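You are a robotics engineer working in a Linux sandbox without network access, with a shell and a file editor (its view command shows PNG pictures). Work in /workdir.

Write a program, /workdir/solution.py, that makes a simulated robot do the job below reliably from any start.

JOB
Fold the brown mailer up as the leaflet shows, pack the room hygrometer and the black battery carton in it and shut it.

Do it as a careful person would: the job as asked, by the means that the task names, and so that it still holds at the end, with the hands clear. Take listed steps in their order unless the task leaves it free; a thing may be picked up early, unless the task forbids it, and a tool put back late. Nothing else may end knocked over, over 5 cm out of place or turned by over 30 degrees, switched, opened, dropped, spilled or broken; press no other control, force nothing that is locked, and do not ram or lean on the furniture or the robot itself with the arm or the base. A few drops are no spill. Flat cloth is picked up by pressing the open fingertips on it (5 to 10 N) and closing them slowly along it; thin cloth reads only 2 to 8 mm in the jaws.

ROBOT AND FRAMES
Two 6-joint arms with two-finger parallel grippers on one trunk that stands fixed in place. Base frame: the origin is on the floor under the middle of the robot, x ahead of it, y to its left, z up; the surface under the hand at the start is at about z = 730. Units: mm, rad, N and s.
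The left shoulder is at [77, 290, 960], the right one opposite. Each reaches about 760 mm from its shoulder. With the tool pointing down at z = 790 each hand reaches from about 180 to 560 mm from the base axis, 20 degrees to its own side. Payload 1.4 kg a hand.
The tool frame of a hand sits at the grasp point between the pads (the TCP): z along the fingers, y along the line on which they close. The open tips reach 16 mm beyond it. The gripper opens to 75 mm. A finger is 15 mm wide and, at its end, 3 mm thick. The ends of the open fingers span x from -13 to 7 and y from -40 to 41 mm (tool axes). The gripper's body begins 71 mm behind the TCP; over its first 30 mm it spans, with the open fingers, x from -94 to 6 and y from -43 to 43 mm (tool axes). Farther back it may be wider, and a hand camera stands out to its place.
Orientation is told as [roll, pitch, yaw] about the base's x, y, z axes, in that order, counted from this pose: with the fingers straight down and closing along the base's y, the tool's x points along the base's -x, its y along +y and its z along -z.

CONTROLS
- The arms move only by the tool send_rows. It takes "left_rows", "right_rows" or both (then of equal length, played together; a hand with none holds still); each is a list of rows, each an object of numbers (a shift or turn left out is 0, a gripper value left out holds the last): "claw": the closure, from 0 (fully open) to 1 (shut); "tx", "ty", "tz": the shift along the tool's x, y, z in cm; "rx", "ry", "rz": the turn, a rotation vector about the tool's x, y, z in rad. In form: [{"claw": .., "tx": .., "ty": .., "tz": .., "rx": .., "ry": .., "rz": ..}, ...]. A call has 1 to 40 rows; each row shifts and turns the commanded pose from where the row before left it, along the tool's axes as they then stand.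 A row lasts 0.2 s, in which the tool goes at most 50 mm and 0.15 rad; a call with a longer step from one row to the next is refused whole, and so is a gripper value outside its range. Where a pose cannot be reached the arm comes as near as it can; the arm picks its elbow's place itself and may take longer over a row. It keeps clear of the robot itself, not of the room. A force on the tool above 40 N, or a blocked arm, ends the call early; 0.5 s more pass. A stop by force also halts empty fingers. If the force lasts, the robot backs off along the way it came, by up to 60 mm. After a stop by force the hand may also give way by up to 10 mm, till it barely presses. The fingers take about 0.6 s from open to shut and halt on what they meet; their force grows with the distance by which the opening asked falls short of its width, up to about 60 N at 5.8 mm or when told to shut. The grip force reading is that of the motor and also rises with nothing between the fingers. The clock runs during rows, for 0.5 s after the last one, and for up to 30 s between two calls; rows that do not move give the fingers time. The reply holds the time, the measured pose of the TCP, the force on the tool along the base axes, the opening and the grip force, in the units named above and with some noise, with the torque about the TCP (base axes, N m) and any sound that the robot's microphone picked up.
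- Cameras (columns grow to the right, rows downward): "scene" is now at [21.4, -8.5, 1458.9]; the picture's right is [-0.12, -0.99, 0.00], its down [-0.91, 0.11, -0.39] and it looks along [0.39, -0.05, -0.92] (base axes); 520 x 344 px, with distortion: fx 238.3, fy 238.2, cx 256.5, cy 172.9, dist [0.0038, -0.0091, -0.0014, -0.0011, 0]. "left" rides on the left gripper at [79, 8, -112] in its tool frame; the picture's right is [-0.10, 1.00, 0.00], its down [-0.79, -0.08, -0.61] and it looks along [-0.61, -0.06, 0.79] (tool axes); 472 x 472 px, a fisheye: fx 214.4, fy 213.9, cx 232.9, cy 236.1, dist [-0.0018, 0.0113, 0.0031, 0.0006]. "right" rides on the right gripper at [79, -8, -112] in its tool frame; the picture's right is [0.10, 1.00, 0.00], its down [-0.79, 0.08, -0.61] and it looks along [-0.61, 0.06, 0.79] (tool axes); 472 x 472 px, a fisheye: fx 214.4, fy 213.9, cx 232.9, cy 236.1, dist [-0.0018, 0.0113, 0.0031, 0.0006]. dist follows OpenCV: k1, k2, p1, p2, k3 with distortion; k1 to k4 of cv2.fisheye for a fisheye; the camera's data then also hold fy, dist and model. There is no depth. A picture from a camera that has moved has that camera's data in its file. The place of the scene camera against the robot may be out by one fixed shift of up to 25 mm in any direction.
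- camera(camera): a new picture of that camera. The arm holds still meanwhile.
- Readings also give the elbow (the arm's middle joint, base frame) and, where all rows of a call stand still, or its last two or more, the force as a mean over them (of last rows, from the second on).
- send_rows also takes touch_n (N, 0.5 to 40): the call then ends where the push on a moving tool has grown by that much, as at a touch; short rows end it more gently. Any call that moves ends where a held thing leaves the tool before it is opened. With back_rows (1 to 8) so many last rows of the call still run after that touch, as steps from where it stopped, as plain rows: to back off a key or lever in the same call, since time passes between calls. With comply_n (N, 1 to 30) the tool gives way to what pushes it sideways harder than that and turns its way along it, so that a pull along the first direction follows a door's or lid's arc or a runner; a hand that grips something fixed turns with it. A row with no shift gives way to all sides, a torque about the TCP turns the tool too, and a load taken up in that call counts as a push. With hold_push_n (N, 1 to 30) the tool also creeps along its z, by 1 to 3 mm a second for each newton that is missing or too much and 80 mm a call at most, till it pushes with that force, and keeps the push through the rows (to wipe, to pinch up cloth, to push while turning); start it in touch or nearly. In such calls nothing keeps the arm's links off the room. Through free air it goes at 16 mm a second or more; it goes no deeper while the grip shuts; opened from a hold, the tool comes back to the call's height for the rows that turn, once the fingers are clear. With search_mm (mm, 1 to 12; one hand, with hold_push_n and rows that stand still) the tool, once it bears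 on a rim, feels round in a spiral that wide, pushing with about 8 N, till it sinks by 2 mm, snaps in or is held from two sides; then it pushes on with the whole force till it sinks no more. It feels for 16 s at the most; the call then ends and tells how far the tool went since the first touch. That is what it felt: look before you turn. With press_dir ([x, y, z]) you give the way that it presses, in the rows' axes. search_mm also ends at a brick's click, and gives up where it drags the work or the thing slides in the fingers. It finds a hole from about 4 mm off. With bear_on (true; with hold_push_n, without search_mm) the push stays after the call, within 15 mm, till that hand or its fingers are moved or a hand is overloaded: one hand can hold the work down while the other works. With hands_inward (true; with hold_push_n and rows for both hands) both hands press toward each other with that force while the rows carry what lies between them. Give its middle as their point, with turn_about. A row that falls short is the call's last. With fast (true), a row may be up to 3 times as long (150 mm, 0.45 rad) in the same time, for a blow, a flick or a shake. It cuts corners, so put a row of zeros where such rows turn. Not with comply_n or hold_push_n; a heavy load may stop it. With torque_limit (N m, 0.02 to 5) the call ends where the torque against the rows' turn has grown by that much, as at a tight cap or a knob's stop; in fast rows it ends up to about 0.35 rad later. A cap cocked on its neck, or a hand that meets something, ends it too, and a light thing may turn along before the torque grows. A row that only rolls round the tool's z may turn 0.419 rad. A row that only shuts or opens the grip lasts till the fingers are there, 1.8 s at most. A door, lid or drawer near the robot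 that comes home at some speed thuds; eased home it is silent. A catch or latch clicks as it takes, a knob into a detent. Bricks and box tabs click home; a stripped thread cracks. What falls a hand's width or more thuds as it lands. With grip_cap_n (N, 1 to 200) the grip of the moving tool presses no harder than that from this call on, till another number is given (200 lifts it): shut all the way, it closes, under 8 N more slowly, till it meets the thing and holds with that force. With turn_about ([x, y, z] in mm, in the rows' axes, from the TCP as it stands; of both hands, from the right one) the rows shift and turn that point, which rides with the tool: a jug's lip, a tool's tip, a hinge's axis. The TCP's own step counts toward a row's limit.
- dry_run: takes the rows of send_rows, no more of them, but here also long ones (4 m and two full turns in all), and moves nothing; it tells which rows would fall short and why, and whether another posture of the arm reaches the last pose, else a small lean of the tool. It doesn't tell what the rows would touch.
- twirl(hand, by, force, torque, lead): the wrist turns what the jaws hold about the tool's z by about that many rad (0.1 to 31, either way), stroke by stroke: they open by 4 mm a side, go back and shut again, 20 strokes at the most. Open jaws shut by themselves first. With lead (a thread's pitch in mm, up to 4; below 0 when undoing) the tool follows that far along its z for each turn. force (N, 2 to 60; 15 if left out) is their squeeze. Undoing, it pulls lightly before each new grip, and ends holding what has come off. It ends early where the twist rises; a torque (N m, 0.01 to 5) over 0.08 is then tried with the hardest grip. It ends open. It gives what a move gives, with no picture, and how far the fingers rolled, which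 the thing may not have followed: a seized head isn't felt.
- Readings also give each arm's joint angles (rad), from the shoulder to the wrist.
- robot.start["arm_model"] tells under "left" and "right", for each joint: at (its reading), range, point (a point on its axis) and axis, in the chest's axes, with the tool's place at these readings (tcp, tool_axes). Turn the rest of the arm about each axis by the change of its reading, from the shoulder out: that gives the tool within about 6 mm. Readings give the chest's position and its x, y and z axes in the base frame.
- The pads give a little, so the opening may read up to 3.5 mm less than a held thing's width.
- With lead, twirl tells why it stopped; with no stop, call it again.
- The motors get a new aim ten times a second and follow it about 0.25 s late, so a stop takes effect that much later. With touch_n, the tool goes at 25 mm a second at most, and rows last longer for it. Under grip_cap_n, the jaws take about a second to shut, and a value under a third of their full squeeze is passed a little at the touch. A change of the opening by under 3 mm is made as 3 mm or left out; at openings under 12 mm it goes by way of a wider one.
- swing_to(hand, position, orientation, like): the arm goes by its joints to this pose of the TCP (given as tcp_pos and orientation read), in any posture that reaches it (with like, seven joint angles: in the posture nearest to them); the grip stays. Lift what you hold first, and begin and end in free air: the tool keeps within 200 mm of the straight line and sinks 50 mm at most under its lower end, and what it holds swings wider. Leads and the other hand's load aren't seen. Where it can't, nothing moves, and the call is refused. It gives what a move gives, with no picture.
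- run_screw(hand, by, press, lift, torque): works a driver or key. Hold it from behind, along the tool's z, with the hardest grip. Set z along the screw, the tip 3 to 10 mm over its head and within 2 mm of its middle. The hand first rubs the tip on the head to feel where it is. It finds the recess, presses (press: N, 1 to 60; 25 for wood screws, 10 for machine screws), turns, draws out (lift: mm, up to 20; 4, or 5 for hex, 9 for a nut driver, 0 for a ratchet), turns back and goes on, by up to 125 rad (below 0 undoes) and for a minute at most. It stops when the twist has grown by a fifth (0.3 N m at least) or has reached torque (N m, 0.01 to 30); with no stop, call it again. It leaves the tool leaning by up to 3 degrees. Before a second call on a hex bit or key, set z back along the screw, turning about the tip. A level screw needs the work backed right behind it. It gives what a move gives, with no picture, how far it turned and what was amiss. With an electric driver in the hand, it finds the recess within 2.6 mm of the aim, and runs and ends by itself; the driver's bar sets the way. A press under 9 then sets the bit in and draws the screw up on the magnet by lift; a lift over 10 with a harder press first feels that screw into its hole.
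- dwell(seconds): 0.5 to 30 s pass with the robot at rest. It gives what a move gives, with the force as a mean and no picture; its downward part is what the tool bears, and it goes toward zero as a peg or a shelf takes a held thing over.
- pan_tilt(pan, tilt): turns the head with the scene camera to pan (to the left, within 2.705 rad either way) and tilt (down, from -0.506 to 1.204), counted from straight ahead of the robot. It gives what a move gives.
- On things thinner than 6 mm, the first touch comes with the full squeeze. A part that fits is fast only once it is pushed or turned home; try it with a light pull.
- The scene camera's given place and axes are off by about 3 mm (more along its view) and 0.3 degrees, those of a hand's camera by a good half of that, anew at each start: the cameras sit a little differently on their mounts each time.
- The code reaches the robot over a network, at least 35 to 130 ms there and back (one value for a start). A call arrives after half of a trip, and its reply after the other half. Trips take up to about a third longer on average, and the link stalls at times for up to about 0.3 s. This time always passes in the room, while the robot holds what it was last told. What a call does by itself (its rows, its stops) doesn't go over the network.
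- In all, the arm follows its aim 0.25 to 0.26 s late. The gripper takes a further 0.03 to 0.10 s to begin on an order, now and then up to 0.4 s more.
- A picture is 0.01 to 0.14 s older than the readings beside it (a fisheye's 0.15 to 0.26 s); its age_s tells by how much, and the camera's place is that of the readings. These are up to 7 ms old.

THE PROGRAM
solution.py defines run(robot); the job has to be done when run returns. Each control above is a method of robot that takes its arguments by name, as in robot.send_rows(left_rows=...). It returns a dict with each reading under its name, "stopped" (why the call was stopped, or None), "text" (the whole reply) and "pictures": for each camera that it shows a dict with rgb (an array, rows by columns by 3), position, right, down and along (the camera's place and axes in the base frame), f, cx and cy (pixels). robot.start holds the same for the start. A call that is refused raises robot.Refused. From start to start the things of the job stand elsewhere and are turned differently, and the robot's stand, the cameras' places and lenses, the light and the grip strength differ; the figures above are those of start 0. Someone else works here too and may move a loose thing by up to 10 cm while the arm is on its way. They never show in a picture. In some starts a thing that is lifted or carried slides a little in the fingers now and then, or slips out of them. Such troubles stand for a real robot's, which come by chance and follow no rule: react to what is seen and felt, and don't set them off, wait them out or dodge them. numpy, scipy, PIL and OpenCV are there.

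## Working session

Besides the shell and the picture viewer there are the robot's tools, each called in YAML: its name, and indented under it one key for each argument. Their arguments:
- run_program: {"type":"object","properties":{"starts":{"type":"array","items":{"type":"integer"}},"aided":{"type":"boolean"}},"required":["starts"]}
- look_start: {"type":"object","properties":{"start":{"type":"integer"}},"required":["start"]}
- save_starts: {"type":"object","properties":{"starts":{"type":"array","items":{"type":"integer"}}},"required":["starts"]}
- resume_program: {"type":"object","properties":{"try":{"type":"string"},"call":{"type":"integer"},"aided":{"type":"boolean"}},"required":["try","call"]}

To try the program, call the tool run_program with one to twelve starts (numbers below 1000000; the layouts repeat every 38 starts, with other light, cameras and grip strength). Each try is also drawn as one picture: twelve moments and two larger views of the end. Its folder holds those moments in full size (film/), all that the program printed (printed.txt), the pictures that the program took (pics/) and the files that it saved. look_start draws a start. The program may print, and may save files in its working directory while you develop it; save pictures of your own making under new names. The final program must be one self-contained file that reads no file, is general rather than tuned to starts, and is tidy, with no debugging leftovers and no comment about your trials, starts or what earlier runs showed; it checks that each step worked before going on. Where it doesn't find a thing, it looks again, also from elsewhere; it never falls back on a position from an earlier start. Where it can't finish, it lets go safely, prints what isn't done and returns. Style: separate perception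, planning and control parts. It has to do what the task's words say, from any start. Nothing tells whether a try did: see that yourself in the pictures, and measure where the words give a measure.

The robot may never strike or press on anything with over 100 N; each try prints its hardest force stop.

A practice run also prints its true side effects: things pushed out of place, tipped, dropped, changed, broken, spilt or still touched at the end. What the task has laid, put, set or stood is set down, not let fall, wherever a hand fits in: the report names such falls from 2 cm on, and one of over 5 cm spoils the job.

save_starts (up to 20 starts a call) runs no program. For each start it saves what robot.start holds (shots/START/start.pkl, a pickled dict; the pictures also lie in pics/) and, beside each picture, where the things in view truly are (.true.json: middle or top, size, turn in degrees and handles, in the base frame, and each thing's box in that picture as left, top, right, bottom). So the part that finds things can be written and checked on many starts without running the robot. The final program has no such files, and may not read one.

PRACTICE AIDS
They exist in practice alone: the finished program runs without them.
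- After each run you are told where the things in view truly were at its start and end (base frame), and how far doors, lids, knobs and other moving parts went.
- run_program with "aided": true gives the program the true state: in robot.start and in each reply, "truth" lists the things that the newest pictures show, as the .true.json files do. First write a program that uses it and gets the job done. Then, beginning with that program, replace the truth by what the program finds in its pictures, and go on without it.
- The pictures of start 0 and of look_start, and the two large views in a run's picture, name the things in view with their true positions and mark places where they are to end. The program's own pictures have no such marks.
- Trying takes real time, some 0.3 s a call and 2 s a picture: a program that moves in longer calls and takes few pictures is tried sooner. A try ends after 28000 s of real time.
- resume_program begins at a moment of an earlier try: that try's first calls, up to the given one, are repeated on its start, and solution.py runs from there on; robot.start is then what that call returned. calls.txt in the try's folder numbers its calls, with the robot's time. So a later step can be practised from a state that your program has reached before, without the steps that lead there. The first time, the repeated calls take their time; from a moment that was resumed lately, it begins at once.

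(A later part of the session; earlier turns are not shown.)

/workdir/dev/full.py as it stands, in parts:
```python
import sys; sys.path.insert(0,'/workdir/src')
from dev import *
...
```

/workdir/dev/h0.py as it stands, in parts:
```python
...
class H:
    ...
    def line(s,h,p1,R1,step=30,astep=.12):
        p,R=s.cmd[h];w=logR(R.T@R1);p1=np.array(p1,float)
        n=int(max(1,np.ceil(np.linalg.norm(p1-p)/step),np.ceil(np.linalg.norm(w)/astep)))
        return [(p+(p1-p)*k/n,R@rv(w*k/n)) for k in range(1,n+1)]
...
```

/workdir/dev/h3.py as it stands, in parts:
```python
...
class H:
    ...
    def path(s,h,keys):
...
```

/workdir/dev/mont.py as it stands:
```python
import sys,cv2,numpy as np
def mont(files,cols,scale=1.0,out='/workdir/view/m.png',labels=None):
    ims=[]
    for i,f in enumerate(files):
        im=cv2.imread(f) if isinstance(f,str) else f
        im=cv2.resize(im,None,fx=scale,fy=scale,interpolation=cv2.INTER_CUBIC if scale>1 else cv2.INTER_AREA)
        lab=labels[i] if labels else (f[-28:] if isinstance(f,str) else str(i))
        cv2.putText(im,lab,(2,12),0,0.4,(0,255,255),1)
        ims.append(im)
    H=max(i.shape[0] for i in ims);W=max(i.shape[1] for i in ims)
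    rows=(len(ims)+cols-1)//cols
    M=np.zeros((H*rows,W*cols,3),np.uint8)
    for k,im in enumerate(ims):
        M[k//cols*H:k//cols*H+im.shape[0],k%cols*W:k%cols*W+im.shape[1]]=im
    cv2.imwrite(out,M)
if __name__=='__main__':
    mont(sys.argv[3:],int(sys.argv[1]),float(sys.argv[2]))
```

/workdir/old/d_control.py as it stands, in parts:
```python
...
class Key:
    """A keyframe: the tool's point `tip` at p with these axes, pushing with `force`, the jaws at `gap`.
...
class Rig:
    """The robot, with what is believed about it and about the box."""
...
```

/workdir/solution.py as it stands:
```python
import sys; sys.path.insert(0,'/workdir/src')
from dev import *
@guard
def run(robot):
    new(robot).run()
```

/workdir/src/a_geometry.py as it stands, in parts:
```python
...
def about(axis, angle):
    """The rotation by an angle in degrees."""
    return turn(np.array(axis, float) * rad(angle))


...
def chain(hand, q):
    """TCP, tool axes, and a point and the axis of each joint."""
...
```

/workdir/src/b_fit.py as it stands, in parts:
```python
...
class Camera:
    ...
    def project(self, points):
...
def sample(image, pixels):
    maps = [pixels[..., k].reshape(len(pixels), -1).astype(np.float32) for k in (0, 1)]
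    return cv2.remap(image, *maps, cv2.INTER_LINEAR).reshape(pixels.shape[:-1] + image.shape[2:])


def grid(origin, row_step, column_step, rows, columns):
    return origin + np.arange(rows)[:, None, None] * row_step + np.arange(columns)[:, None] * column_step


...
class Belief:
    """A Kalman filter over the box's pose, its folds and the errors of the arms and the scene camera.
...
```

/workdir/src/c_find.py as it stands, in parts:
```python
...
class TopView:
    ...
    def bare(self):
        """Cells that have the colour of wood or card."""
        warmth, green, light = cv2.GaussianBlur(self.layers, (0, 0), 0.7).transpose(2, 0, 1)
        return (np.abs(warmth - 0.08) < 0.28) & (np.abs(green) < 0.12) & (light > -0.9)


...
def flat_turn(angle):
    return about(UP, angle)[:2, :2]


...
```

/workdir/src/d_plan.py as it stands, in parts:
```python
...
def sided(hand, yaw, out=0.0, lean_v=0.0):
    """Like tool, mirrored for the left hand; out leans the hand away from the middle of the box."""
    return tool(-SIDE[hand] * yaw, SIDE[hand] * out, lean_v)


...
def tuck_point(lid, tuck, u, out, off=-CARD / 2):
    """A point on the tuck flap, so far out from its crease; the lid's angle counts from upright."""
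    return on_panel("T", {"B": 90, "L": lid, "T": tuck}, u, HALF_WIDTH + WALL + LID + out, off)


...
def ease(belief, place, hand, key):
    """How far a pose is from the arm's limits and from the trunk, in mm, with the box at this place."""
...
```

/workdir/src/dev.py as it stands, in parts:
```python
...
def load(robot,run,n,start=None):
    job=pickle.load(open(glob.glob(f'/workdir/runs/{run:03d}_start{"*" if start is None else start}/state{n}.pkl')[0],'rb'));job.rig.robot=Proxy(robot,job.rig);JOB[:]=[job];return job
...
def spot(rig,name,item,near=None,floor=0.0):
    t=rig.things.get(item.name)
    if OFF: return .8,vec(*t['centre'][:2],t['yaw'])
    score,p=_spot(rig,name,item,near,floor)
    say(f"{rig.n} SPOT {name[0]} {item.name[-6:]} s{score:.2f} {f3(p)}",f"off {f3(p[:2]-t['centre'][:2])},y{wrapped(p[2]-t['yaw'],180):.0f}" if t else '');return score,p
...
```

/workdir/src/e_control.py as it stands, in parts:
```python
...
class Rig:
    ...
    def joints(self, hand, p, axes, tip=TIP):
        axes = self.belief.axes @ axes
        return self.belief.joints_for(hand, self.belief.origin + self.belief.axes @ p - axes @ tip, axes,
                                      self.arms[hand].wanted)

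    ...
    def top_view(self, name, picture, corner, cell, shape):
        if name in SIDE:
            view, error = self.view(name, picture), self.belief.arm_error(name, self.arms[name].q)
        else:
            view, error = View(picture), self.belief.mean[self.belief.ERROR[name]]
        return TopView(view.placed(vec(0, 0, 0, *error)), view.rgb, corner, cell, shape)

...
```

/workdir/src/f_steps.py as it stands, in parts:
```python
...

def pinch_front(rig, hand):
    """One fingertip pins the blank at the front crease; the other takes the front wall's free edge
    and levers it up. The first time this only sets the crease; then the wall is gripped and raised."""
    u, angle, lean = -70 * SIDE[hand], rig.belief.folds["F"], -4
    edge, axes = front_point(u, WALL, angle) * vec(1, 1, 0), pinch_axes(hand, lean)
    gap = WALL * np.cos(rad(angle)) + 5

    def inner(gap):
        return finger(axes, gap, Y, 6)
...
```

View /workdir/view/m.png

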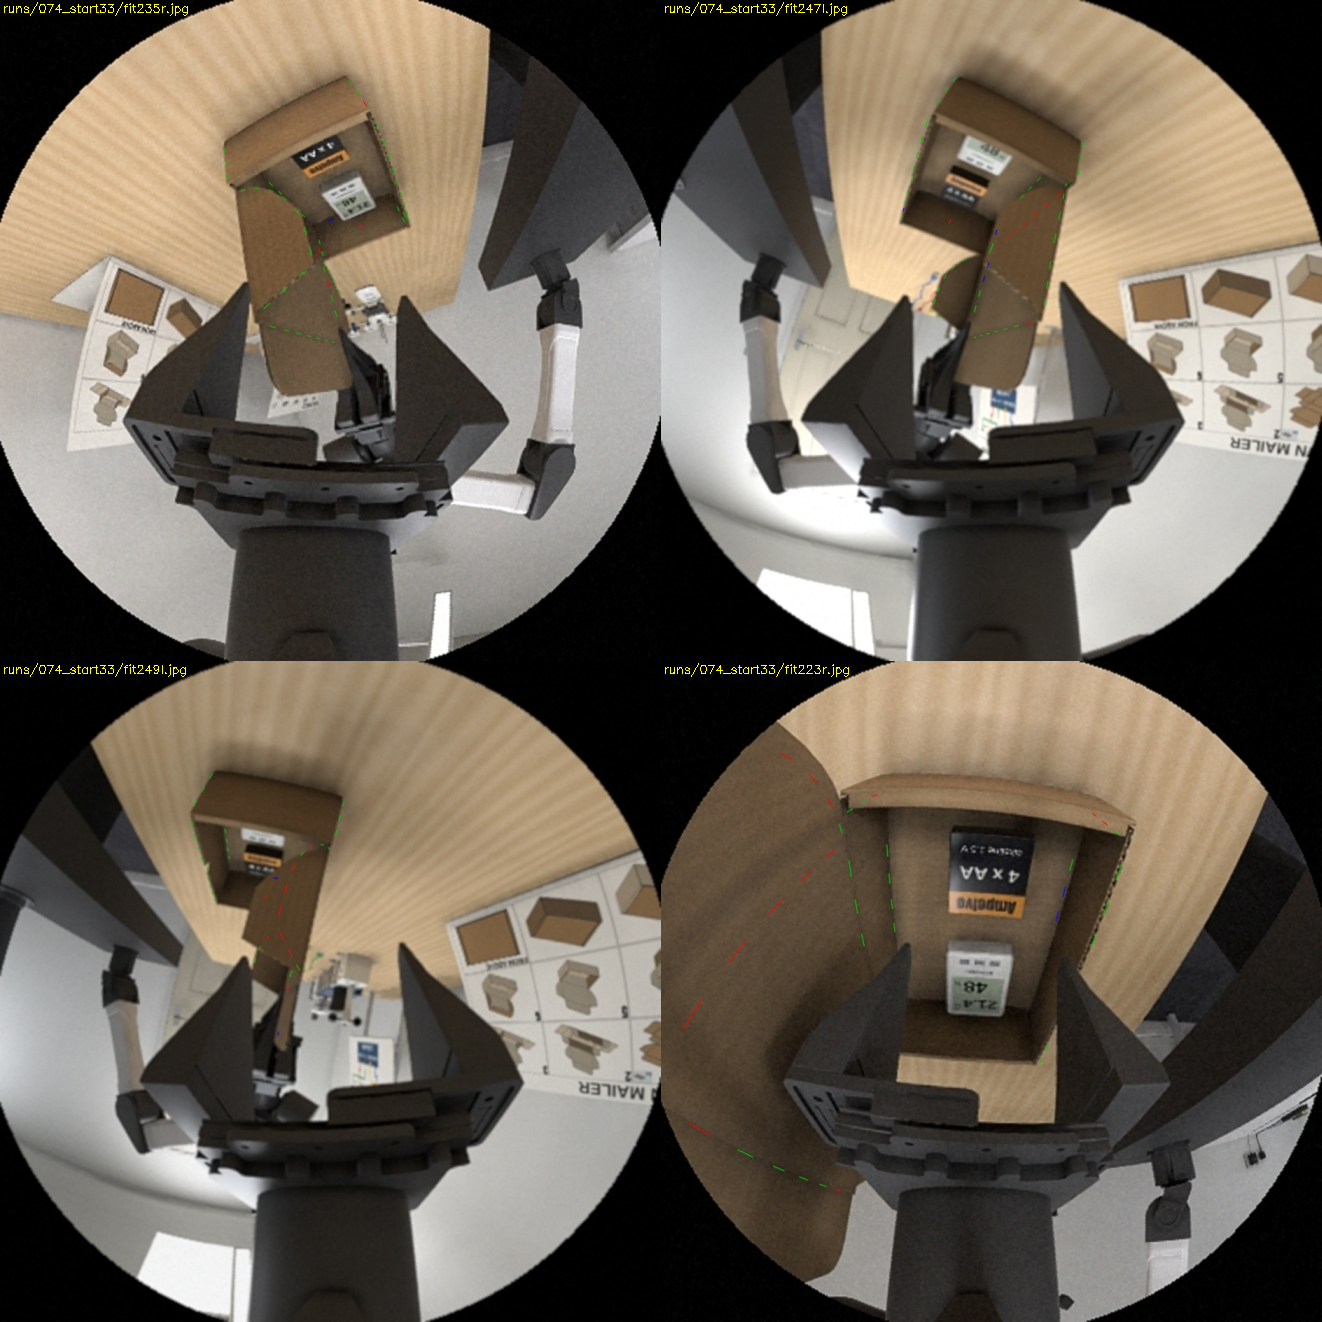

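```bash
cd /workdir && cat > /tmp/v.py <<'E'
import sys;sys.path.insert(0,'/workdir/src')
from dev import *
o=[]
for n in (29,12):
    d=pickle.load(open(sorted(glob.glob(f'/workdir/runs/078_start{n}/pic00*s.pkl'))[0],'rb'));cam=Camera(d['pic'])
    g=grid(vec(800,640,732),-2*X,-2*Y,350,640);im=sample(d['pic']['rgb'],cam.project(g))[...,::-1].copy()
    for x in range(200,800,100): cv2.putText(im,str(x),(0,(800-x)//2),0,.35,(0,0,255));cv2.line(im,(25,(800-x)//2),(40,(800-x)//2),(0,0,255))
    for y in range(-600,601,200): cv2.putText(im,str(y),((640-y)//2,345),0,.35,(0,0,255))
    o.append(im)
cv2.imwrite('/workdir/view/m.png',np.hstack(o))
E
python3 /tmp/v.py
```

```text
(no output)
```

View /workdir/view/m.png

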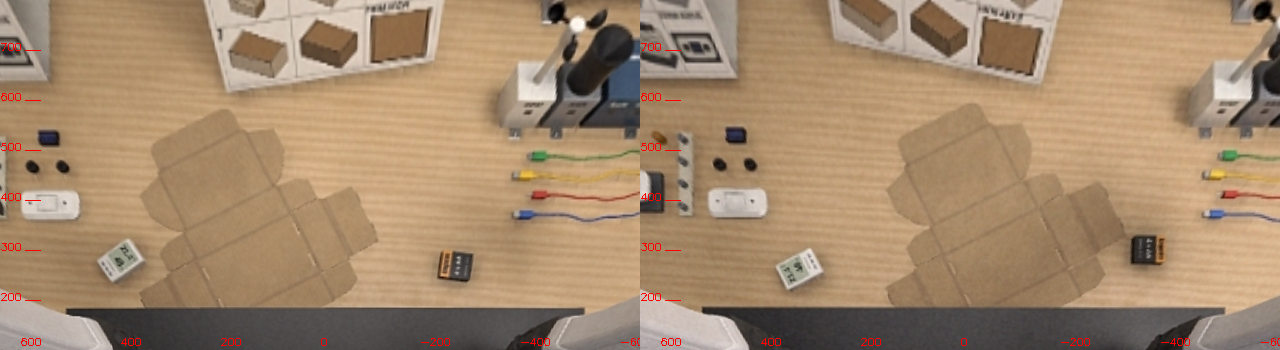

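```bash
cd /workdir && awk '/clamp_ears 3/,0' runs/078_start5/log.txt | grep -v EXC | cut -c1-150 | sed 's/ box/ b/'; echo; awk '/roll_wall 3/,0' runs/078_start2/log.txt | grep -v EXC | cut -c1-150| tail -16
```

```text
== mark 112   clamp_ears 341,99,-90 t232
113 clamp_ears:247 r 105,-32,103 e0,1,0 F1,0,-2 g75 b0,9,1,y-2  CLEAR 2,65,79 
114 LOOK r q0.61 c6 n88 tip 103,-33,103 b-1,7,1,y-1  lbe~90(94)
115 clamp_ears:248 r 103,2,12 e-2,-1,-2 F1,-2,1 g3/16 b0,7,2,y-1 rbe=89 rfe=88  
116 clamp_ears:249 r 104,0,11 e-1,-3,-3 F-2,1,10 g3/16 b0,7,1,y-1   
117 let_go:24 l -99,-6,89 e-1,2,1 F0,2,-1 g75 b0,7,2,y-1 lbe=88 rbe=87  
118 hold_front:127 l -71,-73,94 e1,1,0 F1,0,-2 g75 b0,7,2,y-1 rfe=86  
119 LOOK l q0.64 c5 n78 tip -73,-78,94 b-1,5,2,y-1  rbe~91(87) rfe~91(86)
120 hold_front:128 l -73,-80,25 e-1,-6,-3 F1,-1,2 g60 b-1,5,2,y-1 lfe=89  
121 hold_front:129 l -69,-66,28 e3,0,0 F0,-6,4 g2/60 b1,5,2,y-2,t1 B=38 F=86  
122 hold_front:131 l -70,-68,25 e2,-2,-3 r1,0,-3 F3,-4,12 g2/60 b1,5,1,y-2   
123 LOOK r q0.50 c1 n55 tip 109,2,5 b1,6,1,y-1  B~86(38) rbe~91(87) rfe~91(86)
124 stand:239 l -68,-68,26 e2,-2,-2 r1,-1,-4 F0,-7,11 g3/60 b1,6,1,y-1   
125 LOOK r q0.50 c1 n54 tip 108,2,5 b0,6,1,y-1  B~86(38) rbe~91(87) rfe~91(86)
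126 stand:239 l -69,-67,26 e2,-2,-2 r1,-1,-4 F0,-8,10 g3/60 b0,6,1,y-1 F=88  
127 LOOK r q0.48 c1 n54 tip 109,2,5 b0,6,1,y-1  B~86(38) rbe~91(87) rfe~91(86)
128 clamp_ears:253 r 108,6,9 e3,0,-7 F0,1,-5 g2/14 b1,7,3,y-1 ro=-1  
129 clamp_ears:254 r 108,8,9 e3,2,-7 F-1,0,-5 g2/60 b1,8,3,y-1,t1   
130 clamp_ears:256 r 109,4,5 e3,-2,-11 F-3,1,4 g2/60 b1,7,2,y-1   
131 leave_front:138 l -69,-73,101 e2,3,3 F-1,1,-1 g75 b2,5,2,y0   
132 LOOK l q0.41 c3 n71 tip -74,-69,99 b-3,7,2,y-0  F~91(88) B~86(38) rbe~91(87) rfe~91(87)
== mark 132   roll_wall 342,92,-92 t266
133 reach_under:161 l -261,-7,54 e-1,1,-3 F2,-2,1 g75 b-3,6,2,y-0   
134 LOOK l q0.45 c3 n46 tip -258,-6,53 b-1,6,2,y-0  B~86(38) rbe~91(87) rfe~91(87)
135 reach_under:162 l -263,-8,45 e2,0,0 F3,-1,2 g0/41 b-1,6,2,y1   
136 reach_under:164 l -268,-7,24 e2,1,2 F2,-1,0 g0/41 b-1,6,2,y1   
137 reach_under:165 r 117,1,8 e13,-6,-9 r-1,-3,0 F-3,2,-1 g2/60 b8,-10,14,y6,t6 ro=6  
138 reach_under:166 l -214,-10,12 e1,-2,1 F-4,0,-2 g0/41 b9,-8,14,y5,t6   
139 reach_under:167 r 113,0,6 e11,-7,-10 F4,-2,6 g2/60 b6,-7,2,y5,t1 li=5 lo=11 lt=6 ro=0  
140 roll_wall:265 r 112,0,6 e12,-7,-10 F8,-3,9 g2/60 b5,-6,3,y5,t1   
141 roll_wall:267 l -180,-7,93 e1,1,0 F-3,2,-2 g11 b2,-5,2,y4,t1 li=8 lo=45 lt=9  
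142 roll_wall:267 l -78,-18,111 e5,-10,-2 F-4,-2,3 g64 b2,-5,2,y4,t1 lbe=96 li=13 lo=90 lt=17  
143 roll_wall:267 l -54,-17,72 e1,-9,-4 F-2,-1,6 g75 b2,-4,2,y4 B=31 lbe=112 lt=70  
144 roll_wall:267 l -53,-16,66 e3,-8,17 r-1,-5,-1 F-3,-1,4 g61 b2,-4,2,y5 B=28 lbe=116 lfe=120 lt=78  ['stopped in row 7 (left hand): the held thing
145 roll_wall:267 l -53,-16,63 e3,-8,14 r-1,-4,0 F-9,-4,14 g61 r 109,2,5 e8,-5,-11 F6,-2,7 g2/59 b2,-4,1,y5   
146 roll_wall:267 l -60,-14,57 e10,-6,29 r-2,-6,-1 F-13,-11,30 g47/33 b2,-4,1,y5 B=26 lfe=157 li=61 lo=92 lt=41  
147 roll_wall:267 l -71,-12,58 e21,-4,40 r-3,-16,-1 F-2,-1,5 g56 b1,-3,2,y5 lbe=114 lfe=137 li=46 lt=52  ['stopped in row 4 (left hand): the force o

131 roll_wall:267 r 180,-6,94 e-2,2,1 F3,3,-2 g11 box-7,-12,2,y-1 ri=8 ro=47 rt=9  
132 roll_wall:267 r 78,-17,110 e-5,-9,-3 F3,0,3 g64 box-7,-12,2,y-1 rbe=90 rfe=90 ri=14 ro=90 rt=22  
133 roll_wall:267 r 57,-16,70 e2,-8,-6 F1,0,5 g75 box-7,-12,1,y-1 rbe=93 ri=22 rt=67  
134 roll_wall:267 r 57,-13,49 e1,-5,0 F-1,0,0 g62 box-7,-12,1,y-1 ri=43 rt=72  
135 roll_wall:267 r 69,-9,30 e-1,-1,1 F0,-1,0 g42 box-6,-12,1,y-1 rbe=89 ri=74 ro=88 rt=68  
136 roll_wall:267 r 91,-8,20 e-1,0,3 F1,1,-1 g18/4 box-6,-12,2,y-1 ri=106 rt=63  ['stopped in row 7 (right hand): the held thing left the tool; the co
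137 roll_wall:267 l -103,-13,3 e-5,-9,-12 F-3,1,8 g2/53 r 91,-8,19 e-1,0,2 F3,-3,5 g18/3 box-6,-12,1,y-1   
138 roll_wall:269 l -104,-13,4 e-6,-8,-12 F3,3,4 g2/53 box-7,-13,1,y-1   
== mark 138   seat_wall 376,-69,-89 t272
139 seat_wall:275 r 94,-8,18 e-6,0,0 F0,-1,1 g28 box-7,-13,1,y-1 ri=100 rt=60  
140 seat_wall:278 r 103,-9,17 e-1,-1,-1 F-1,1,-1 g8/40 box-8,-14,1,y-1 ri=117 ro=90 rt=63  
141 seat_wall:281 r 102,-10,16 e-1,-1,-1 F0,0,5 g8/40 box-8,-14,1,y-1   
142 seat_wall:284 r 102,-11,15 e-1,-2,-2 F1,0,15 g8/40 box-8,-14,1,y-1   
143 seat_wall:284 r 103,-12,14 e0,-3,-3 F0,0,22 g8/40 box-8,-14,1,y-1   
144 seat_wall:284 r 105,-13,13 e2,-4,-4 F-1,-1,26 g8/40 box-8,-14,1,y-1   
145 seat_wall:278 r 104,-20,3 e0,-12,-15 F0,-1,5 g12 box-8,-15,1,y-1 ri=120 rt=60  ['stopped in row 2 (right hand): the force on the tool passed its l
```

```bash
cd /workdir && awk '/first_wall 3/,/clamp_ears 3/' runs/078_start5/log.txt | tail -12 | cut -c1-130 | sed 's/ box/ b/'; echo; awk '/first_wall 3/,/roll_wall 3/' runs/078_start2/log.txt | tail -25 | cut -c1-130| sed 's/ box/ b/'; for n in 24 9 12 27; do echo $n; grep -a -c seat_wall: runs/078_start$n/log.txt; grep -a 'clamp_ears:256' runs/078_start$n/log.txt | cut -c1-90;  grep -a 'seat_wall:281' runs/078_start$n/log.txt | cut -c1-110; done; python3 dev/mont.py 2 0.66 runs/078_start5/fit114r.jpg runs/078_start5/fit123r.jpg
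```

```text
103 hold_back_e:206 l -104,49,86 e3,-1,-3 F-1,-4,0 g75 b1,7,1,y-0   
104 LOOK l q0.59 c3 n108 tip -109,47,87 b-3,5,1,y0 
105 hold_back_e:208 l -106,50,47 e-1,-1,0 F-2,-4,2 g10 b-3,5,1,y0   
106 grip:17 l -103,50,47 e2,0,0 F0,-3,1 g2/60 b-4,5,2,y0 lbe=94  
107 hold_back_e:211 l -103,51,46 e2,1,-1 F0,-1,11 g2/60 b-4,5,1,y0   
   better_plac:20 place 350,100,-90 cost 0+0 here 344,95,-91 0+4 edge 208
108 let_go:24 r 97,-9,86 e-2,-1,-3 F-3,2,-2 g75 b-4,5,2,y0  CLEAR 0,78,71 
109 turn_back:226 l -102,24,26 e3,-1,0 F-2,1,5 g2/60 b-4,5,1,y0 B=89  
110 LOOK r q0.59 c5 n42 tip 103,-5,83 b0,8,1,y-1  lbe~87(94)
111 stand:239 l -98,31,28 e2,0,0 F-2,-2,5 g2/60 b0,9,1,y-2 B=87  
112 LOOK r q0.54 c2 n50 tip 103,-5,83 b0,9,1,y-2  lbe~87(94)
== mark 112   clamp_ears 341,99,-90 t232

100 let_go:24 l -100,-11,83 e-1,-1,-3 F2,2,-1 g75 b-4,2,2,y1 lbe=88  
101 turn_back:226 r 103,24,30 e-2,0,4 F1,-1,8 g2/53 b-4,2,1,y1 B=89  
102 LOOK l q0.64 c3 n45 tip -106,-4,82 b-8,6,1,y0  lbe~95(88)
== mark 102   clamp_ears 362,-80,-90 t210
103 clamp_ears:247 l -104,-31,102 e1,2,0 F0,0,-2 g75 b-8,6,1,y0   
104 LOOK l q0.67 c3 n89 tip -100,-31,102 b-5,6,1,y0  lbe~94(88)
105 clamp_ears:248 l -102,1,12 e3,-2,-2 F-1,-4,1 g2/14 b-5,6,1,y0 lbe=92 lfe=92  
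106 clamp_ears:249 l -104,-2,10 e1,-5,-4 F2,-1,10 g2/15 b-5,6,1,y0 lbe=90 lfe=90  
107 let_go:24 r 101,-10,86 e0,1,1 F-2,2,0 g75 b-6,7,1,y0 rbe=86  
108 hold_front:127 r 71,-74,97 e-1,0,3 F-1,-1,-2 g75 b-6,7,1,y0 F=77 lbe=88 lfe=88  
109 LOOK r q0.61 c7 n78 tip 72,-80,97 b-5,4,1,y-0  lbe~94(88)
110 hold_front:128 r 75,-80,24 e3,-6,-4 F-1,0,1 g60 b-5,4,1,y-0 rfe=85  
111 hold_front:129 r 71,-68,27 e-1,-1,-1 F0,-6,2 g2/53 b-8,2,2,y1,t1 B=82 F=87 lbe=90  
112 hold_front:131 r 73,-68,24 e1,-2,-4 F0,-2,11 g2/53 b-8,2,1,y1   
113 LOOK l q0.58 c2 n54 tip -106,0,3 b-6,4,1,y1  B~88(82) rfe~91(85) lbe~94(90)
114 stand:239 r 73,-66,25 e-1,-1,-3 F0,2,4 g2/53 b-6,4,1,y1   
115 LOOK l q0.59 c1 n54 tip -106,0,3 b-5,5,1,y1  B~88(82) rfe~91(85) lbe~94(90)
116 clamp_ears:253 l -104,4,6 e-1,-3,-9 F1,0,-5 g3/15 b-5,5,2,y1   
117 clamp_ears:254 l -104,4,6 e-1,-2,-9 F2,1,-6 g3/15 b-5,6,2,y1   
118 grip:16 l -104,5,7 e-1,-2,-9 F1,1,-5 g2/27 b-5,6,2,y1   
119 grip:17 l -104,5,7 e-1,-2,-9 F2,2,-6 g2/53 b-5,6,2,y1 lfe=90  
120 clamp_ears:256 l -104,1,3 e-2,-6,-12 F1,1,6 g2/53 b-5,5,1,y1   
121 leave_front:138 r 74,-73,97 e0,1,-1 F1,0,-2 g75 b-5,5,2,y1   
122 LOOK r q0.49 c8 n78 tip 78,-86,98 b-1,-7,2,y-0  F~78(87) B~88(82) rfe~91(85) lbe~94(90)
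== mark 122   roll_wall 375,-69,-89 t244
24
12
172 clamp_ears:256 r 106,1,4 e3,-7,-13 F-1,3,7 g2/58 box4,6,1,y-1   
194 seat_wall:281 l -100,-7,29 e0,-2,3 F-1,1,-4 g9/9 box6,-1,3,y1,t1   
222 seat_wall:281 r 101,-8,27 e-1,0,3 F2,0,-3 g9/9 box3,7,2,y0   
9
14
141 clamp_ears:256 r 107,3,13 e1,-1,-3 F-2,1,9 g2/58 box-1,5,2,y0,t1   
161 seat_wall:281 l -100,-10,24 e1,-1,1 F0,0,-3 g9/9 box4,7,2,y0   
187 seat_wall:281 r 102,-4,27 e0,1,2 F1,-2,-3 g8/41 box-2,6,3,y1,t1   
192 seat_wall:281 r 106,-10,15 e0,0,0 F-2,0,4 g9/9 box0,5,1,y1   
12
9
307 clamp_ears:256 r 108,4,6 e3,-5,-10 F-1,2,7 g2/60 box4,5,1,y-1   
327 seat_wall:281 l -97,-10,24 e2,-1,2 F-2,0,-2 g9/9 box6,4,2,y1   
357 seat_wall:281 r 94,-5,25 e-1,-1,0 F3,-2,1 g9/9 box-8,5,2,y-0   
27
12
252 clamp_ears:256 r 107,-2,10 e3,-4,-6 F-2,3,8 g2/59 box3,4,1,y-0   
273 seat_wall:281 l -99,-13,22 e1,-2,1 F-1,1,-1 g9/10 box4,8,2,y1   
301 seat_wall:281 r 100,-7,29 e-1,-1,4 F1,-1,-3 g10/10 box-1,5,3,y-1,t1   
```

View /workdir/view/m.png

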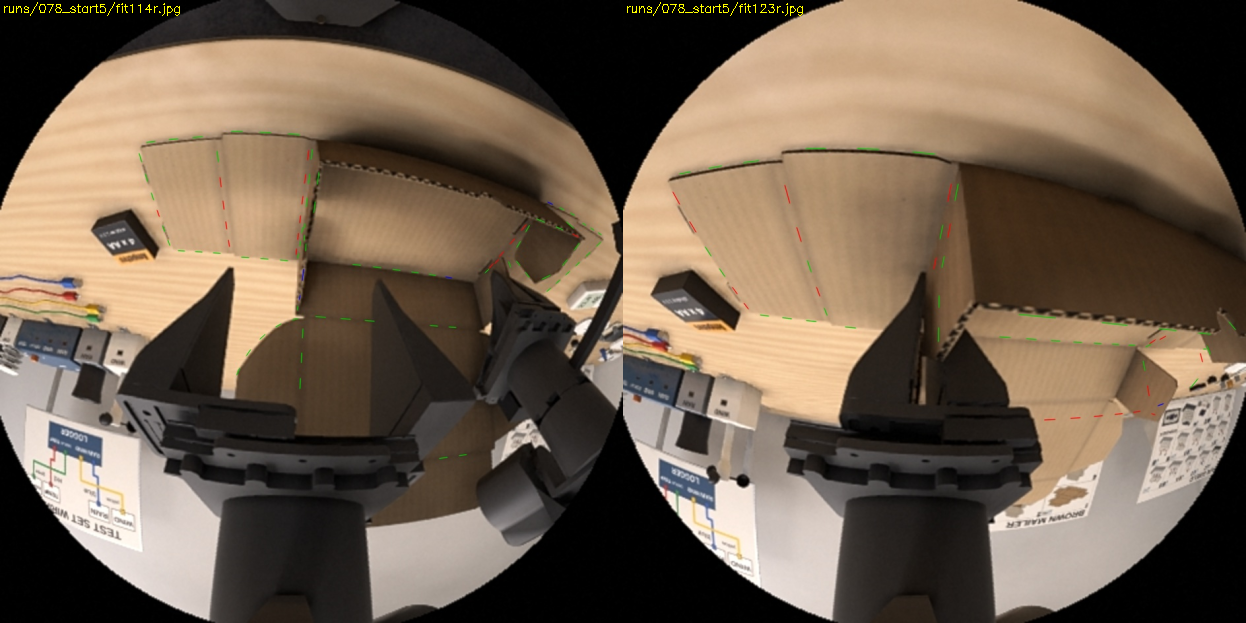

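```bash
cd /workdir && awk '/crease_tuck 3/,0' runs/078_start24/log.txt | grep -v EXC | cut -c1-120 | sed 's/ box/ b/' | head -24; cat > /tmp/j.py <<'E'
import sys;sys.path.insert(0,'/workdir/src')
from dev import *
def rec(d):
    f=open(d+'/joints.pkl','rb');o=[]
    while True:
        try:o.append(pickle.load(f))
        except EOFError:return o
if __name__=='__main__':
  np.set_printoptions(precision=2)
  for r in rec('/workdir/runs/078_start9')[-5:]: print(r[:3],r[3],r[6])
E
python3 /tmp/j.py; python3 dev/mont.py 2 0.8 runs/078_start9/film/$(ls runs/078_start9/film | tail -1) runs/076_start33/film/$(ls runs/076_start33/film | sed -n 4p); ls runs/078_start9/film
```

```text
== mark 303   crease_tuck 382,8,-85 t563
304 crease_tuck:396 r 95,69,251 e1,1,-2 F0,0,-1 g75 b0,3,2,y-0   
305 LOOK r q0.81 c2 n43 tip 95,67,251 b1,1,2,y-0  rbe~95(90) rw~92(86)
306 crease_tuck:397 r 60,66,223 e0,-1,-1 F2,4,0 g2/58 b1,1,2,y-0   
307 crease_tuck:401 r 61,38,201 e1,-3,0 F1,-1,4 g2/58 b1,1,1,y-0 T=76  
308 crease_tuck:402 r 61,46,215 e1,0,-1 F3,-4,0 g2/58 b1,1,2,y-0 T=42  
309 let_go:24 r 110,14,257 e-2,-1,6 F-2,2,0 g75 b1,1,2,y-0 T=38  
310 leave_front:138 l -70,-75,102 e1,4,4 F0,0,-2 g74 b1,1,1,y-0   
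311 LOOK l q0.65 c1 n51 tip -69,-73,102 b0,4,1,y0  F~90(90) T~44(38) rbe~95(90) rw~92(86)
312 fold_tuck:140 l -478,-76,242 e1,-2,2 F2,-3,-2 g74 b0,4,1,y0   
== mark 312 shut 381,8,-85 t590
313 wedge_tuck:414 r 1,42,250 e1,1,-3 F2,-6,-2 g75 b0,4,1,y0   
314 LOOK r q0.72 c2 n27 tip 0,40,251 b0,3,1,y0  T~39(38) rbe~95(90) rw~91(86)
315 wedge_tuck:416 r -1,43,226 e-1,-1,0 F0,1,2 g75 b0,3,1,y0 T=41  
316 wedge_tuck:419 r 2,18,216 e2,3,0 F0,3,1 g60 b0,3,2,y0,t1 L=9 T=43  
317 wedge_tuck:419 r 1,-11,199 e1,1,-1 F-1,4,2 g66 b0,3,1,y0 L=20 T=50  
318 wedge_tuck:419 r 0,-15,188 e0,-2,-4 F1,-1,3 g70 b0,3,1,y0 L=25  
319 wedge_tuck:419 r 0,-16,186 e0,-2,2 F1,0,5 g67 b0,3,1,y0 T=52  
320 wedge_tuck:419 r -1,-20,178 e-1,-8,3 F1,-1,5 g63 b0,3,1,y0 L=29 T=56  
321 wedge_tuck:419 r -3,-15,169 e-3,-6,2 F0,-3,5 g55 b0,5,1,y0 L=35 T=50  
322 wedge_tuck:419 r -3,-4,167 e-3,1,4 F1,-4,4 g48 b-1,5,1,y0 T=39  
323 wedge_tuck:419 r 2,8,156 e2,9,-3 F1,-2,2 g41 b-1,5,1,y0   
324 wedge_tuck:421 r 1,7,157 e1,9,-2 F-1,2,2 g41 b-1,5,2,y0   
== mark 324   close_lid 382,8,-85 t606
(270, 'hold_front:131', 'left') [ 0.59  0.51  2.08  0.26  1.14 -0.96] [ 0.58  0.51  2.08  0.27  1.14 -0.97]
(271, 'crease_tuck:396', 'right') [ 0.2   0.45  1.29  1.1   0.76 -1.16] [ 0.2   0.44  1.3   1.09  0.76 -1.16]
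(273, 'crease_tuck:397', 'right') [ 0.27  0.48  1.37  0.91  0.78 -1.05] [ 0.27  0.49  1.37  0.91  0.78 -1.05]
(274, 'crease_tuck:401', 'right') [ 0.51  0.3   2.71 -1.3   1.29 -1.41] [ 0.5   0.31  2.71 -1.32  1.28 -1.41]
(275, 'crease_tuck:402', 'right') [ 0.42  0.01  2.3  -0.17  1.1  -1.15] [ 0.43  0.01  2.39 -0.34  1.14 -1.21]
00_0s.png
01_22s.png
02_53s.png
03_88s.png
04_115s.png
05_148s.png
06_188s.png
07_237s.png
08_295s.png
09_390s.png
10_461s.png
11_573s.png
```

View /workdir/view/m.png

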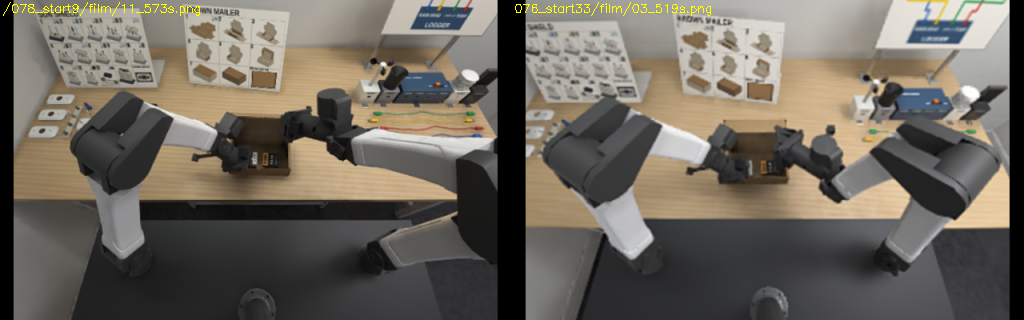

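```bash
cd /workdir && cat > /tmp/c.py <<'E'
import sys;sys.path.insert(0,'/workdir/src')
from dev import *
b=Belief()
for place in [(380,0,-90),(380,50,-90),(380,100,-90),(420,0,-90),(380,40,-105),(380,40,-75)]:
  for flip in (0,):
    o=[]
    for out in (40,50,60,70,80,90,100):
        ok=[];prev=None
        for T in range(0,172,4):
            p=tuck_point(0,T,66,30,0);ax=about(X,T)@sided('right',90,out)@about(UP,flip);k=Key(p,ax,tip=vec(5,0,16))
            ok.append(ease(b,vec(*place),'right',k)>8)
        s=''.join('#' if v else '.' for v in ok);o.append(f"{out}:"+','.join(f'{m.start()*4}-{m.end()*4-4}' for m in re.finditer('#+',s)))
    print(place,flip,' '.join(o))
E
python3 /tmp/c.py
```

```text
(380, 0, -90) 0 40:0-80 50:0-80 60:0-80 70:0-80 80:0-80 90:0-76 100:
(380, 50, -90) 0 40:0-84 50:0-80 60:0-80 70:0-80 80:0-80 90:0-80 100:92-96
(380, 100, -90) 0 40:0-84 50:0-84 60:0-84 70:0-84 80:0-84 90:0-88 100:84-104
(420, 0, -90) 0 40:0-84 50:0-80 60:0-80 70:0-84 80:0-84 90:0-96 100:
(380, 40, -105) 0 40:0-84 50:0-80 60:0-76 70:0-76 80:0-72 90:0-56 100:
(380, 40, -75) 0 40:0-84 50:0-84 60:0-84 70:0-88 80:0-88 90: 100:148-168
```

```bash
cd /workdir && grep -a -h SPOT runs/078_start{24,9,27}/log.txt | cut -c1-70; grep -a -h 'pick:3\|put_in' runs/078_start24/log.txt | cut -c1-140 | sed 's/ box/ b/' | tail -9; for n in 24 9 12 27 5 2; do echo $n $(grep -a '== mark' runs/078_start$n/log.txt | awk '{printf "%s:%s ",$3,substr($4,1,9)}'); done
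```

```text
230 SPOT s ometer s0.82 452,356,56 off 0,-3,y-2
233 SPOT l ometer s0.70 460,354,58 off -24,36,y-1
236 SPOT l ometer s0.61 490,480,4 off -7,178,y-54
239 SPOT l ometer s0.64 496,496,0 off -1,194,y-58
242 SPOT l ometer s0.69 498,498,-182 off 1,196,y-60
254 SPOT l ometer s0.77 374,37,-170 off -123,-265,y-48
256 SPOT s carton s0.76 376,-272,72 off -6,6,y-4
259 SPOT r carton s0.83 378,-274,76 off -4,4,y0
262 SPOT r carton s0.81 378,-274,76 off -4,4,y0
273 SPOT r carton s0.61 377,-42,-174 off 3,0,y1
200 SPOT s ometer s0.83 436,312,104 off -1,-5,y1
203 SPOT l ometer s0.82 434,316,102 off -3,-1,y-1
206 SPOT l ometer s0.75 434,316,100 off -3,-1,y-3
217 SPOT l ometer s0.69 394,26,0 off -2,-7,y0
219 SPOT s carton s0.79 496,-388,164 off -9,2,y-2
222 SPOT r carton s0.66 510,-398,-172 off 5,-8,y22
225 SPOT r carton s0.80 506,-392,168 off 1,-2,y2
228 SPOT r carton s0.79 506,-390,168 off 1,0,y2
240 SPOT r carton s0.57 388,-60,2 off -4,-1,y6
309 SPOT s ometer s0.82 304,444,-48 off 1,-5,y4
312 SPOT l ometer s0.83 302,450,-52 off -1,1,y0
315 SPOT l ometer s0.76 300,450,-52 off -3,1,y0
327 SPOT l ometer s0.68 364,65,4 off 2,-10,y1
329 SPOT s carton s0.79 408,-292,26 off -1,4,y5
332 SPOT r carton s0.83 410,-296,20 off 1,0,y-1
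335 SPOT r carton s0.73 426,-246,22 off -6,-6,y1
338 SPOT r carton s0.84 430,-246,20 off -2,-6,y-1
263 pick:337 r 281,-46,-3 e-1,-12,-5 F-1,0,2 g75 b0,1,1,y1   
264 pick:340 r 281,-29,1 e-1,5,3 F-1,0,-2 g75 b0,1,1,y1   
265 pick:341 r 281,-28,2 e0,6,3 F0,-1,0 g52/12 b0,1,1,y1   
266 pick:342 r 281,-30,33 e0,4,1 F-1,0,-4 g52/12 b0,1,1,y1  [carton 283,-31,40,y161]  
== mark 266   put_in 382,9,-84 t469
267 put_in:351 r 175,-8,83 e0,-1,-1 F0,0,-2 g52/12 b0,1,1,y1  [carton 183,-6,89,y-90,t6]  
269 put_in:354 r 42,-14,5 e2,-7,1 F0,1,8 g52/12 b0,2,1,y1  [carton 50,-12,13,y-90,t4]  
270 put_in:356 r 41,-10,8 e-1,4,3 F-1,2,0 g62 b1,-2,1,y0 L=0 [d roof -38,-5,11,y-177]  
271 put_in:357 r 42,-6,90 e2,1,0 F0,0,-2 g75 b2,-2,1,y0   
24 0:survey 3:raise_fro 36:pinch_fro 65:pinch_fro 80:first_ear 110:second_ea 135:first_wal 154:clamp_ear 174:roll_wall 190:seat_wall 199:second_wa 203:roll_wall 218:seat_wall 228:pack_hygr 246:put_in 254:pack_cart 266:put_in 273:fold_wing 278:fold_wing 290:fold_wing 298:fold_tuck 303:crease_tu 312:shut 324:close_lid
9 0:survey 3:raise_fro 20:pinch_fro 33:pinch_fro 48:first_ear 81:second_ea 106:first_wal 123:clamp_ear 143:roll_wall 158:seat_wall 165:second_wa 169:roll_wall 184:seat_wall 198:pack_hygr 210:put_in 217:pack_cart 232:put_in 240:fold_wing 245:fold_wing 257:fold_wing 265:fold_tuck 270:crease_tu
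12 0:survey 3:raise_fro 49:pinch_fro 70:pinch_fro 85:pinch_fro 117:pinch_fro 178:pinch_fro 202:pinch_fro 216:first_ear 249:second_ea 274:first_wal 293:clamp_ear 309:roll_wall 324:seat_wall 331:second_wa 338:roll_wall 353:seat_wall 362:pack_hygr
27 0:survey 3:raise_fro 44:pinch_fro 97:pinch_fro 152:pinch_fro 166:first_ear 193:second_ea 221:first_wal 238:clamp_ear 254:roll_wall 269:seat_wall 278:second_wa 282:roll_wall 297:seat_wall 307:pack_hygr 319:put_in 327:pack_cart
5 0:survey 3:raise_fro 12:pinch_fro 24:pinch_fro 37:first_ear 67:second_ea 95:first_wal 112:clamp_ear 132:roll_wall
2 0:survey 3:raise_fro 4:pinch_fro 16:pinch_fro 29:first_ear 59:second_ea 87:first_wal 102:clamp_ear 122:roll_wall 138:seat_wall
```

```bash
cd /workdir && awk '/raise_front/,/first_ears/' runs/078_start12/log.txt | grep -a 'better_plac\|F~\|pinch_front:\(93\|98\|103\|115\)' | cut -c1-118 | sed 's/ box/ b/;s/better_plac:20 //;s/pinch_front//' | uniq | head -48
```

```text
   place 340,60,-100 cost 2+6 here 277,-91,-64 30+200 edge 117
   place 410,60,-45 cost 3+0 here 310,75,-84 136+124 edge 186
   place 400,60,-50 cost 3+0 here 378,8,-72 77+0 edge 192
   place 400,60,-50 cost 3+0 here 391,42,-62 43+0 edge 192
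   place 400,60,-50 cost 3+0 here 396,53,-57 26+0 edge 192
53 :93 l -77,-130,-2 e-7,-9,-2 F1,-2,25 g68 b3,2,2,y-1   
56 :98 l -74,-128,-2 e-4,-8,-2 F0,-5,24 g65/10 b3,2,2,y-1   
59 :103 l -75,-62,0 e-5,-8,-4 F0,-3,19 g59/14 b2,3,1,y-1 F=42  
61 LOOK l q0.52 c1 n107 s34,31,34 tip -70,-60,50 b3,2,2,y0  F~19(16)
   place 400,60,-50 cost 3+0 here 401,56,-56 35+0 edge 192
68 LOOK l q0.56 c2 n145 tip -114,39,61 b4,2,2,y0  F~18(8)
69 LOOK r q0.45 c4 n100 tip 71,-96,62 b4,2,2,y0  F~16(8)
   place 400,60,-50 cost 3+0 here 401,57,-55 10+0 edge 192
72 LOOK l q0.50 c1 n104 tip -76,-144,27 b4,2,2,y-0  F~16(8)
74 :93 l -76,-128,-1 e-6,-10,-1 F-1,-2,26 g66/3 b3,3,2,y-0   
77 :98 l -74,-128,0 e-4,-10,0 F-1,-7,25 g61/7 b3,3,2,y-0   
80 :103 l -74,-63,2 e-4,-9,-1 F1,-3,19 g58/16 b3,3,2,y-0 F=51  
81 :115 l -73,-58,5 e-3,-1,0 F1,-1,3 g54 b3,8,2,y-0 F=23  
84 LOOK l q0.56 c0 n138 s41,54,60,58 tip -63,-67,92 b3,1,2,y0  F~25(23)
   place 400,60,-50 cost 4+0 here 402,61,-54 10+0 edge 192
89 :93 l -75,-123,-2 e-5,-8,-2 F1,-1,25 g62 b1,3,2,y0   
93 :98 l -74,-122,-2 e-4,-7,-2 F-2,-7,25 g61/11 b2,2,2,y0   
96 :103 l -75,-61,-1 e-5,-8,-4 F1,-3,20 g54/9 b2,2,2,y0 F=68  
97 :115 l -72,-60,9 e-2,-4,5 F0,-2,6 g45/4 b2,6,1,y0   
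100 LOOK l q0.57 c6 n125 s40,50,-72,-78 tip -62,-100,91 b3,1,2,y0  F~32(32)
   place 400,60,-50 cost 4+0 here 429,82,-54 63+0 edge 192
107 LOOK l q0.52 c2 n148 tip -109,35,61 b4,2,2,y0  F~33(12)
108 LOOK r q0.41 c0 n87 tip 68,-107,61 b4,2,2,y0  F~33(12)
   place 400,60,-50 cost 4+0 here 413,68,-52 26+0 edge 192
110 LOOK l q0.52 c0 n148 tip -107,49,51 b4,2,2,y0  F~33(12)
111 LOOK r q0.41 c0 n86 tip 68,-97,52 b4,2,2,y0  F~33(12)
115 LOOK l q0.53 c1 n148 tip -112,42,60 b4,1,2,y-0  F~33(11)
116 LOOK r q0.41 c0 n87 tip 68,-104,61 b4,1,2,y-0  F~33(11)
   place 400,60,-50 cost 4+0 here 408,65,-52 10+0 edge 192
119 LOOK l q0.43 c1 n107 tip -75,-134,26 b4,2,2,y-0  F~33(11)
121 :93 l -75,-113,-1 e-5,-3,-1 F0,0,27 g58 b10,14,2,y-1 F=0  
130 :98 l -72,-111,0 e-2,-1,0 F0,-3,26 g53/8 b10,14,2,y-1   
133 :103 l -72,-42,-16 e-2,12,-15 r3,1,1 F2,0,16 g0 b9,9,2,y-0,t1   
134 :115 l -70,-60,4 e0,-6,5 r-3,1,1 F2,1,6 g54 b9,9,2,y-0 F=8  
137 LOOK l q0.55 c0 n138 s21,45,55,56 tip -69,-73,91 b3,2,2,y-0  F~13(11)
   place 400,60,-50 cost 4+0 here 415,65,-53 30+0 edge 192
   place 400,60,-50 cost 4+0 here 410,63,-52 26+0 edge 192
   place 400,60,-50 cost 4+0 here 409,62,-52 26+0 edge 192
   place 400,60,-50 cost 4+0 here 408,62,-52 26+0 edge 192
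182 :93 l -76,-129,-3 e-6,-9,-3 F-2,-1,27 g67/2 b3,2,2,y0   
186 :98 l -75,-129,-2 e-5,-9,-2 F-2,-6,27 g60/5 b3,2,2,y0   
189 :103 l -75,-64,1 e-5,-8,-2 F0,-2,21 g58/16 b3,3,2,y0 F=56  
190 :115 l -74,-66,6 e-4,-8,1 F1,-2,5 g57/8 b3,3,1,y0   
```

```bash
cd /workdir && grep -a -h -o "left hand out of reach.\{0,420\}" runs/078_start12/calls.txt runs/078_start29/calls.txt runs/078_start12/printed.txt | head -2; cat > /tmp/k.py <<'E'
import sys;sys.path.insert(0,'/tmp')
from j import *
np.set_printoptions(precision=1)
D=[]
for d in sorted(glob.glob('/workdir/runs/078_*')):
    for n,at,h,w,l,dr,q,f,F,qc in rec(d):
        if qc is None or norm(f)>0 or not at.startswith(('pick:32','pack','approach','hold_front:127','leave_front','fold_front_:17','raise_front','drag:48','drag:61','let_go','reach_under:16[12]','reach_under:161','reach_under:162','hold_lid:362','fold_ears','pinch_front:9'+'1','pinch_front:92','hold_back_e:206','clamp_ears:247','fold_wings','put_in:351','put_in:357','leave_wall','hold_wall:29')): continue
        p,R,P,A=chain(h,q);c=P[4]+R@vec(20,0,70)
        tau=[abs(np.cross(c-P[j],-UP)@A[j])/1000 for j in range(6)]
        D.append((dr,(qc-q)*1000,np.array(tau),int(d.split('start')[1]),h))
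dr,e,tau=(np.array([r[k] for r in D]) for k in range(3));print(len(D))
for j in range(6):
    ok=(abs(dr[:,j])>.99)&(abs(e[:,j])<60);M=np.c_[dr[ok,j],dr[ok,j]*tau[ok,j],np.ones(ok.sum()),tau[ok,j]];c=np.linalg.lstsq(M,e[ok,j],rcond=None)[0]
    print(j,'a,b,bias,biasT',c,'rms now',round(np.std(e[ok,j]-dr[ok,j]*JOINT_PLAY[j]*1000),1),'new',round(np.std(e[ok,j]-M@c),1),'tau',np.round(np.percentile(tau[ok,j],[5,50,95])*100))
for s in sorted({r[3] for r in D}):
    o=[]
    for h in SIDE:
        m=np.array([r[3]==s and r[4]==h for r in D]);o.append([round(np.median((e*dr)[m&(abs(dr[:,j])>.99),j])) for j in range(6)])
    print(s,o)
E
python3 /tmp/k.py
```

```text
524
0 a,b,bias,biasT [ 3.2  0.  -0.3  0. ] rms now 4.8 new 4.7 tau [0. 0. 0.]
1 a,b,bias,biasT [ 2.6 45.1 -3.1  6.3] rms now 6.3 new 5.1 tau [24. 32. 42.]
2 a,b,bias,biasT [ 8.5 16.3 -1.1 -7.6] rms now 7.0 new 6.3 tau [15. 22. 25.]
3 a,b,bias,biasT [10.9 37.6  0.3 20. ] rms now 7.4 new 7.3 tau [0. 2. 4.]
4 a,b,bias,biasT [   9.   119.3   -0.5 -103.9] rms now 6.3 new 5.5 tau [0. 1. 5.]
5 a,b,bias,biasT [ 10.5 174.6   0.  114.7] rms now 5.4 new 5.0 tau [0. 0. 1.]
2 [[5, 20, 10, 12, 10, 12], [5, 19, 11, 11, 13, 10]]
5 [[6, 15, 11, 16, 13, 12], [2, 18, 12, 13, 10, 10]]
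9 [[3, 19, 12, 14, 13, 14], [4, 19, 12, 14, 10, 12]]
12 [[3, 16, 12, 11, 12, 12], [4, 18, 13, 9, 11, 10]]
16 [[3, 17, 13, 11, 13, 13], [3, 19, 12, 13, 4, 11]]
24 [[3, 18, 13, 11, 12, 11], [4, 17, 12, 12, 11, 12]]
27 [[2, 15, 13, 10, 11, 7], [2, 17, 13, 12, 13, 11]]
29 [[4, 14, 11, 9, -3, 9], [3, 17, 18, 11, 9, 7]]
```

```bash
cd /workdir && cat > /tmp/s.py <<'E'
import sys;sys.path.insert(0,'/workdir/src')
from dev import *
np.set_printoptions(precision=2)
for d in sorted(glob.glob('/workdir/runs/078_*'))+['/workdir/runs/074_start33']:
  for l in open(d+'/log.txt'):
    m=re.match(r'(\d+) SPOT (\w) (\w+) s([\d.]+) (-?\d+),(-?\d+),(-?\d+) off (-?\d+),(-?\d+)',l)
    if not m: continue
    P=pickle.load(open(f'{d}/pic{int(m[1]):03d}{m[2]}.pkl','rb'));item=HYGROMETER if m[3]=='ometer' else CARTON;spot=vec(*map(int,m.groups()[4:7]))
    rig=Rig.__new__(Rig);rig.reply,rig.belief,rig.arms=P['reply'],P['belief'],P['arms']
    top=rig.top_view(P['name'],P['pic'],(*(spot[:2]-150),item.size[2]),2,(150,150))
    loc=(grid(vec(-150,-150),vec(2,0),vec(0,2),150,150))@flat_turn(spot[2]);a,b=np.abs(loc[...,0]),loc[...,1]
    out=np.maximum(a-item.size[0]/2,np.abs(b)-item.size[1]/2);h,lo,hi=item.patch
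    patch=(a<h-3)&(b>lo+3)&(b<hi-3);body=(out<-3)&((b<lo-3)|(b>hi+3));ring=(out>9)&(out<16)
    L=top.layers
    if item is HYGROMETER: print(d[-2:],m[1],m[2],m[4],'WRONG' if abs(int(m[9]))>60 else '',np.median(L[patch],0)-np.median(L[body],0),round(top.bare()[ring].mean(),2))
E
python3 /tmp/s.py
```

```text
12 364 s 0.82  [ 0.04  0.07 -0.34] 1.0
12 367 l 0.83  [ 0.04  0.08 -0.35] 1.0
24 230 s 0.82  [ 0.08  0.06 -0.23] 1.0
24 233 l 0.70  [ 0.12  0.05 -0.26] 1.0
24 236 l 0.61 WRONG [ 0.03  0.   -0.01] 0.79
24 239 l 0.64 WRONG [ 0.01 -0.   -0.2 ] 0.77
24 242 l 0.69 WRONG [-0.    0.    0.03] 0.83
24 254 l 0.77 WRONG [-0.  0.  0.] 0.89
27 309 s 0.82  [ 0.03  0.07 -0.24] 1.0
27 312 l 0.83  [ 0.04  0.08 -0.42] 1.0
27 315 l 0.76  [ 0.04  0.09 -0.62] 1.0
27 327 l 0.68  [ 0.03  0.05 -0.31] 0.8
t9 200 s 0.83  [ 0.01  0.07 -0.32] 1.0
t9 203 l 0.82  [ 0.03  0.08 -0.24] 1.0
t9 206 l 0.75  [ 0.02  0.08 -0.1 ] 1.0
t9 217 l 0.69  [ 0.01  0.05 -0.2 ] 1.0
33 187 s 0.79  [ 0.02  0.06 -0.23] 1.0
33 190 l 0.85  [ 0.03  0.07 -0.18] 1.0
33 193 l 0.80  [ 0.02  0.07 -0.16] 0.99
33 205 l 0.58  [ 0.01  0.   -0.13] 0.71
```

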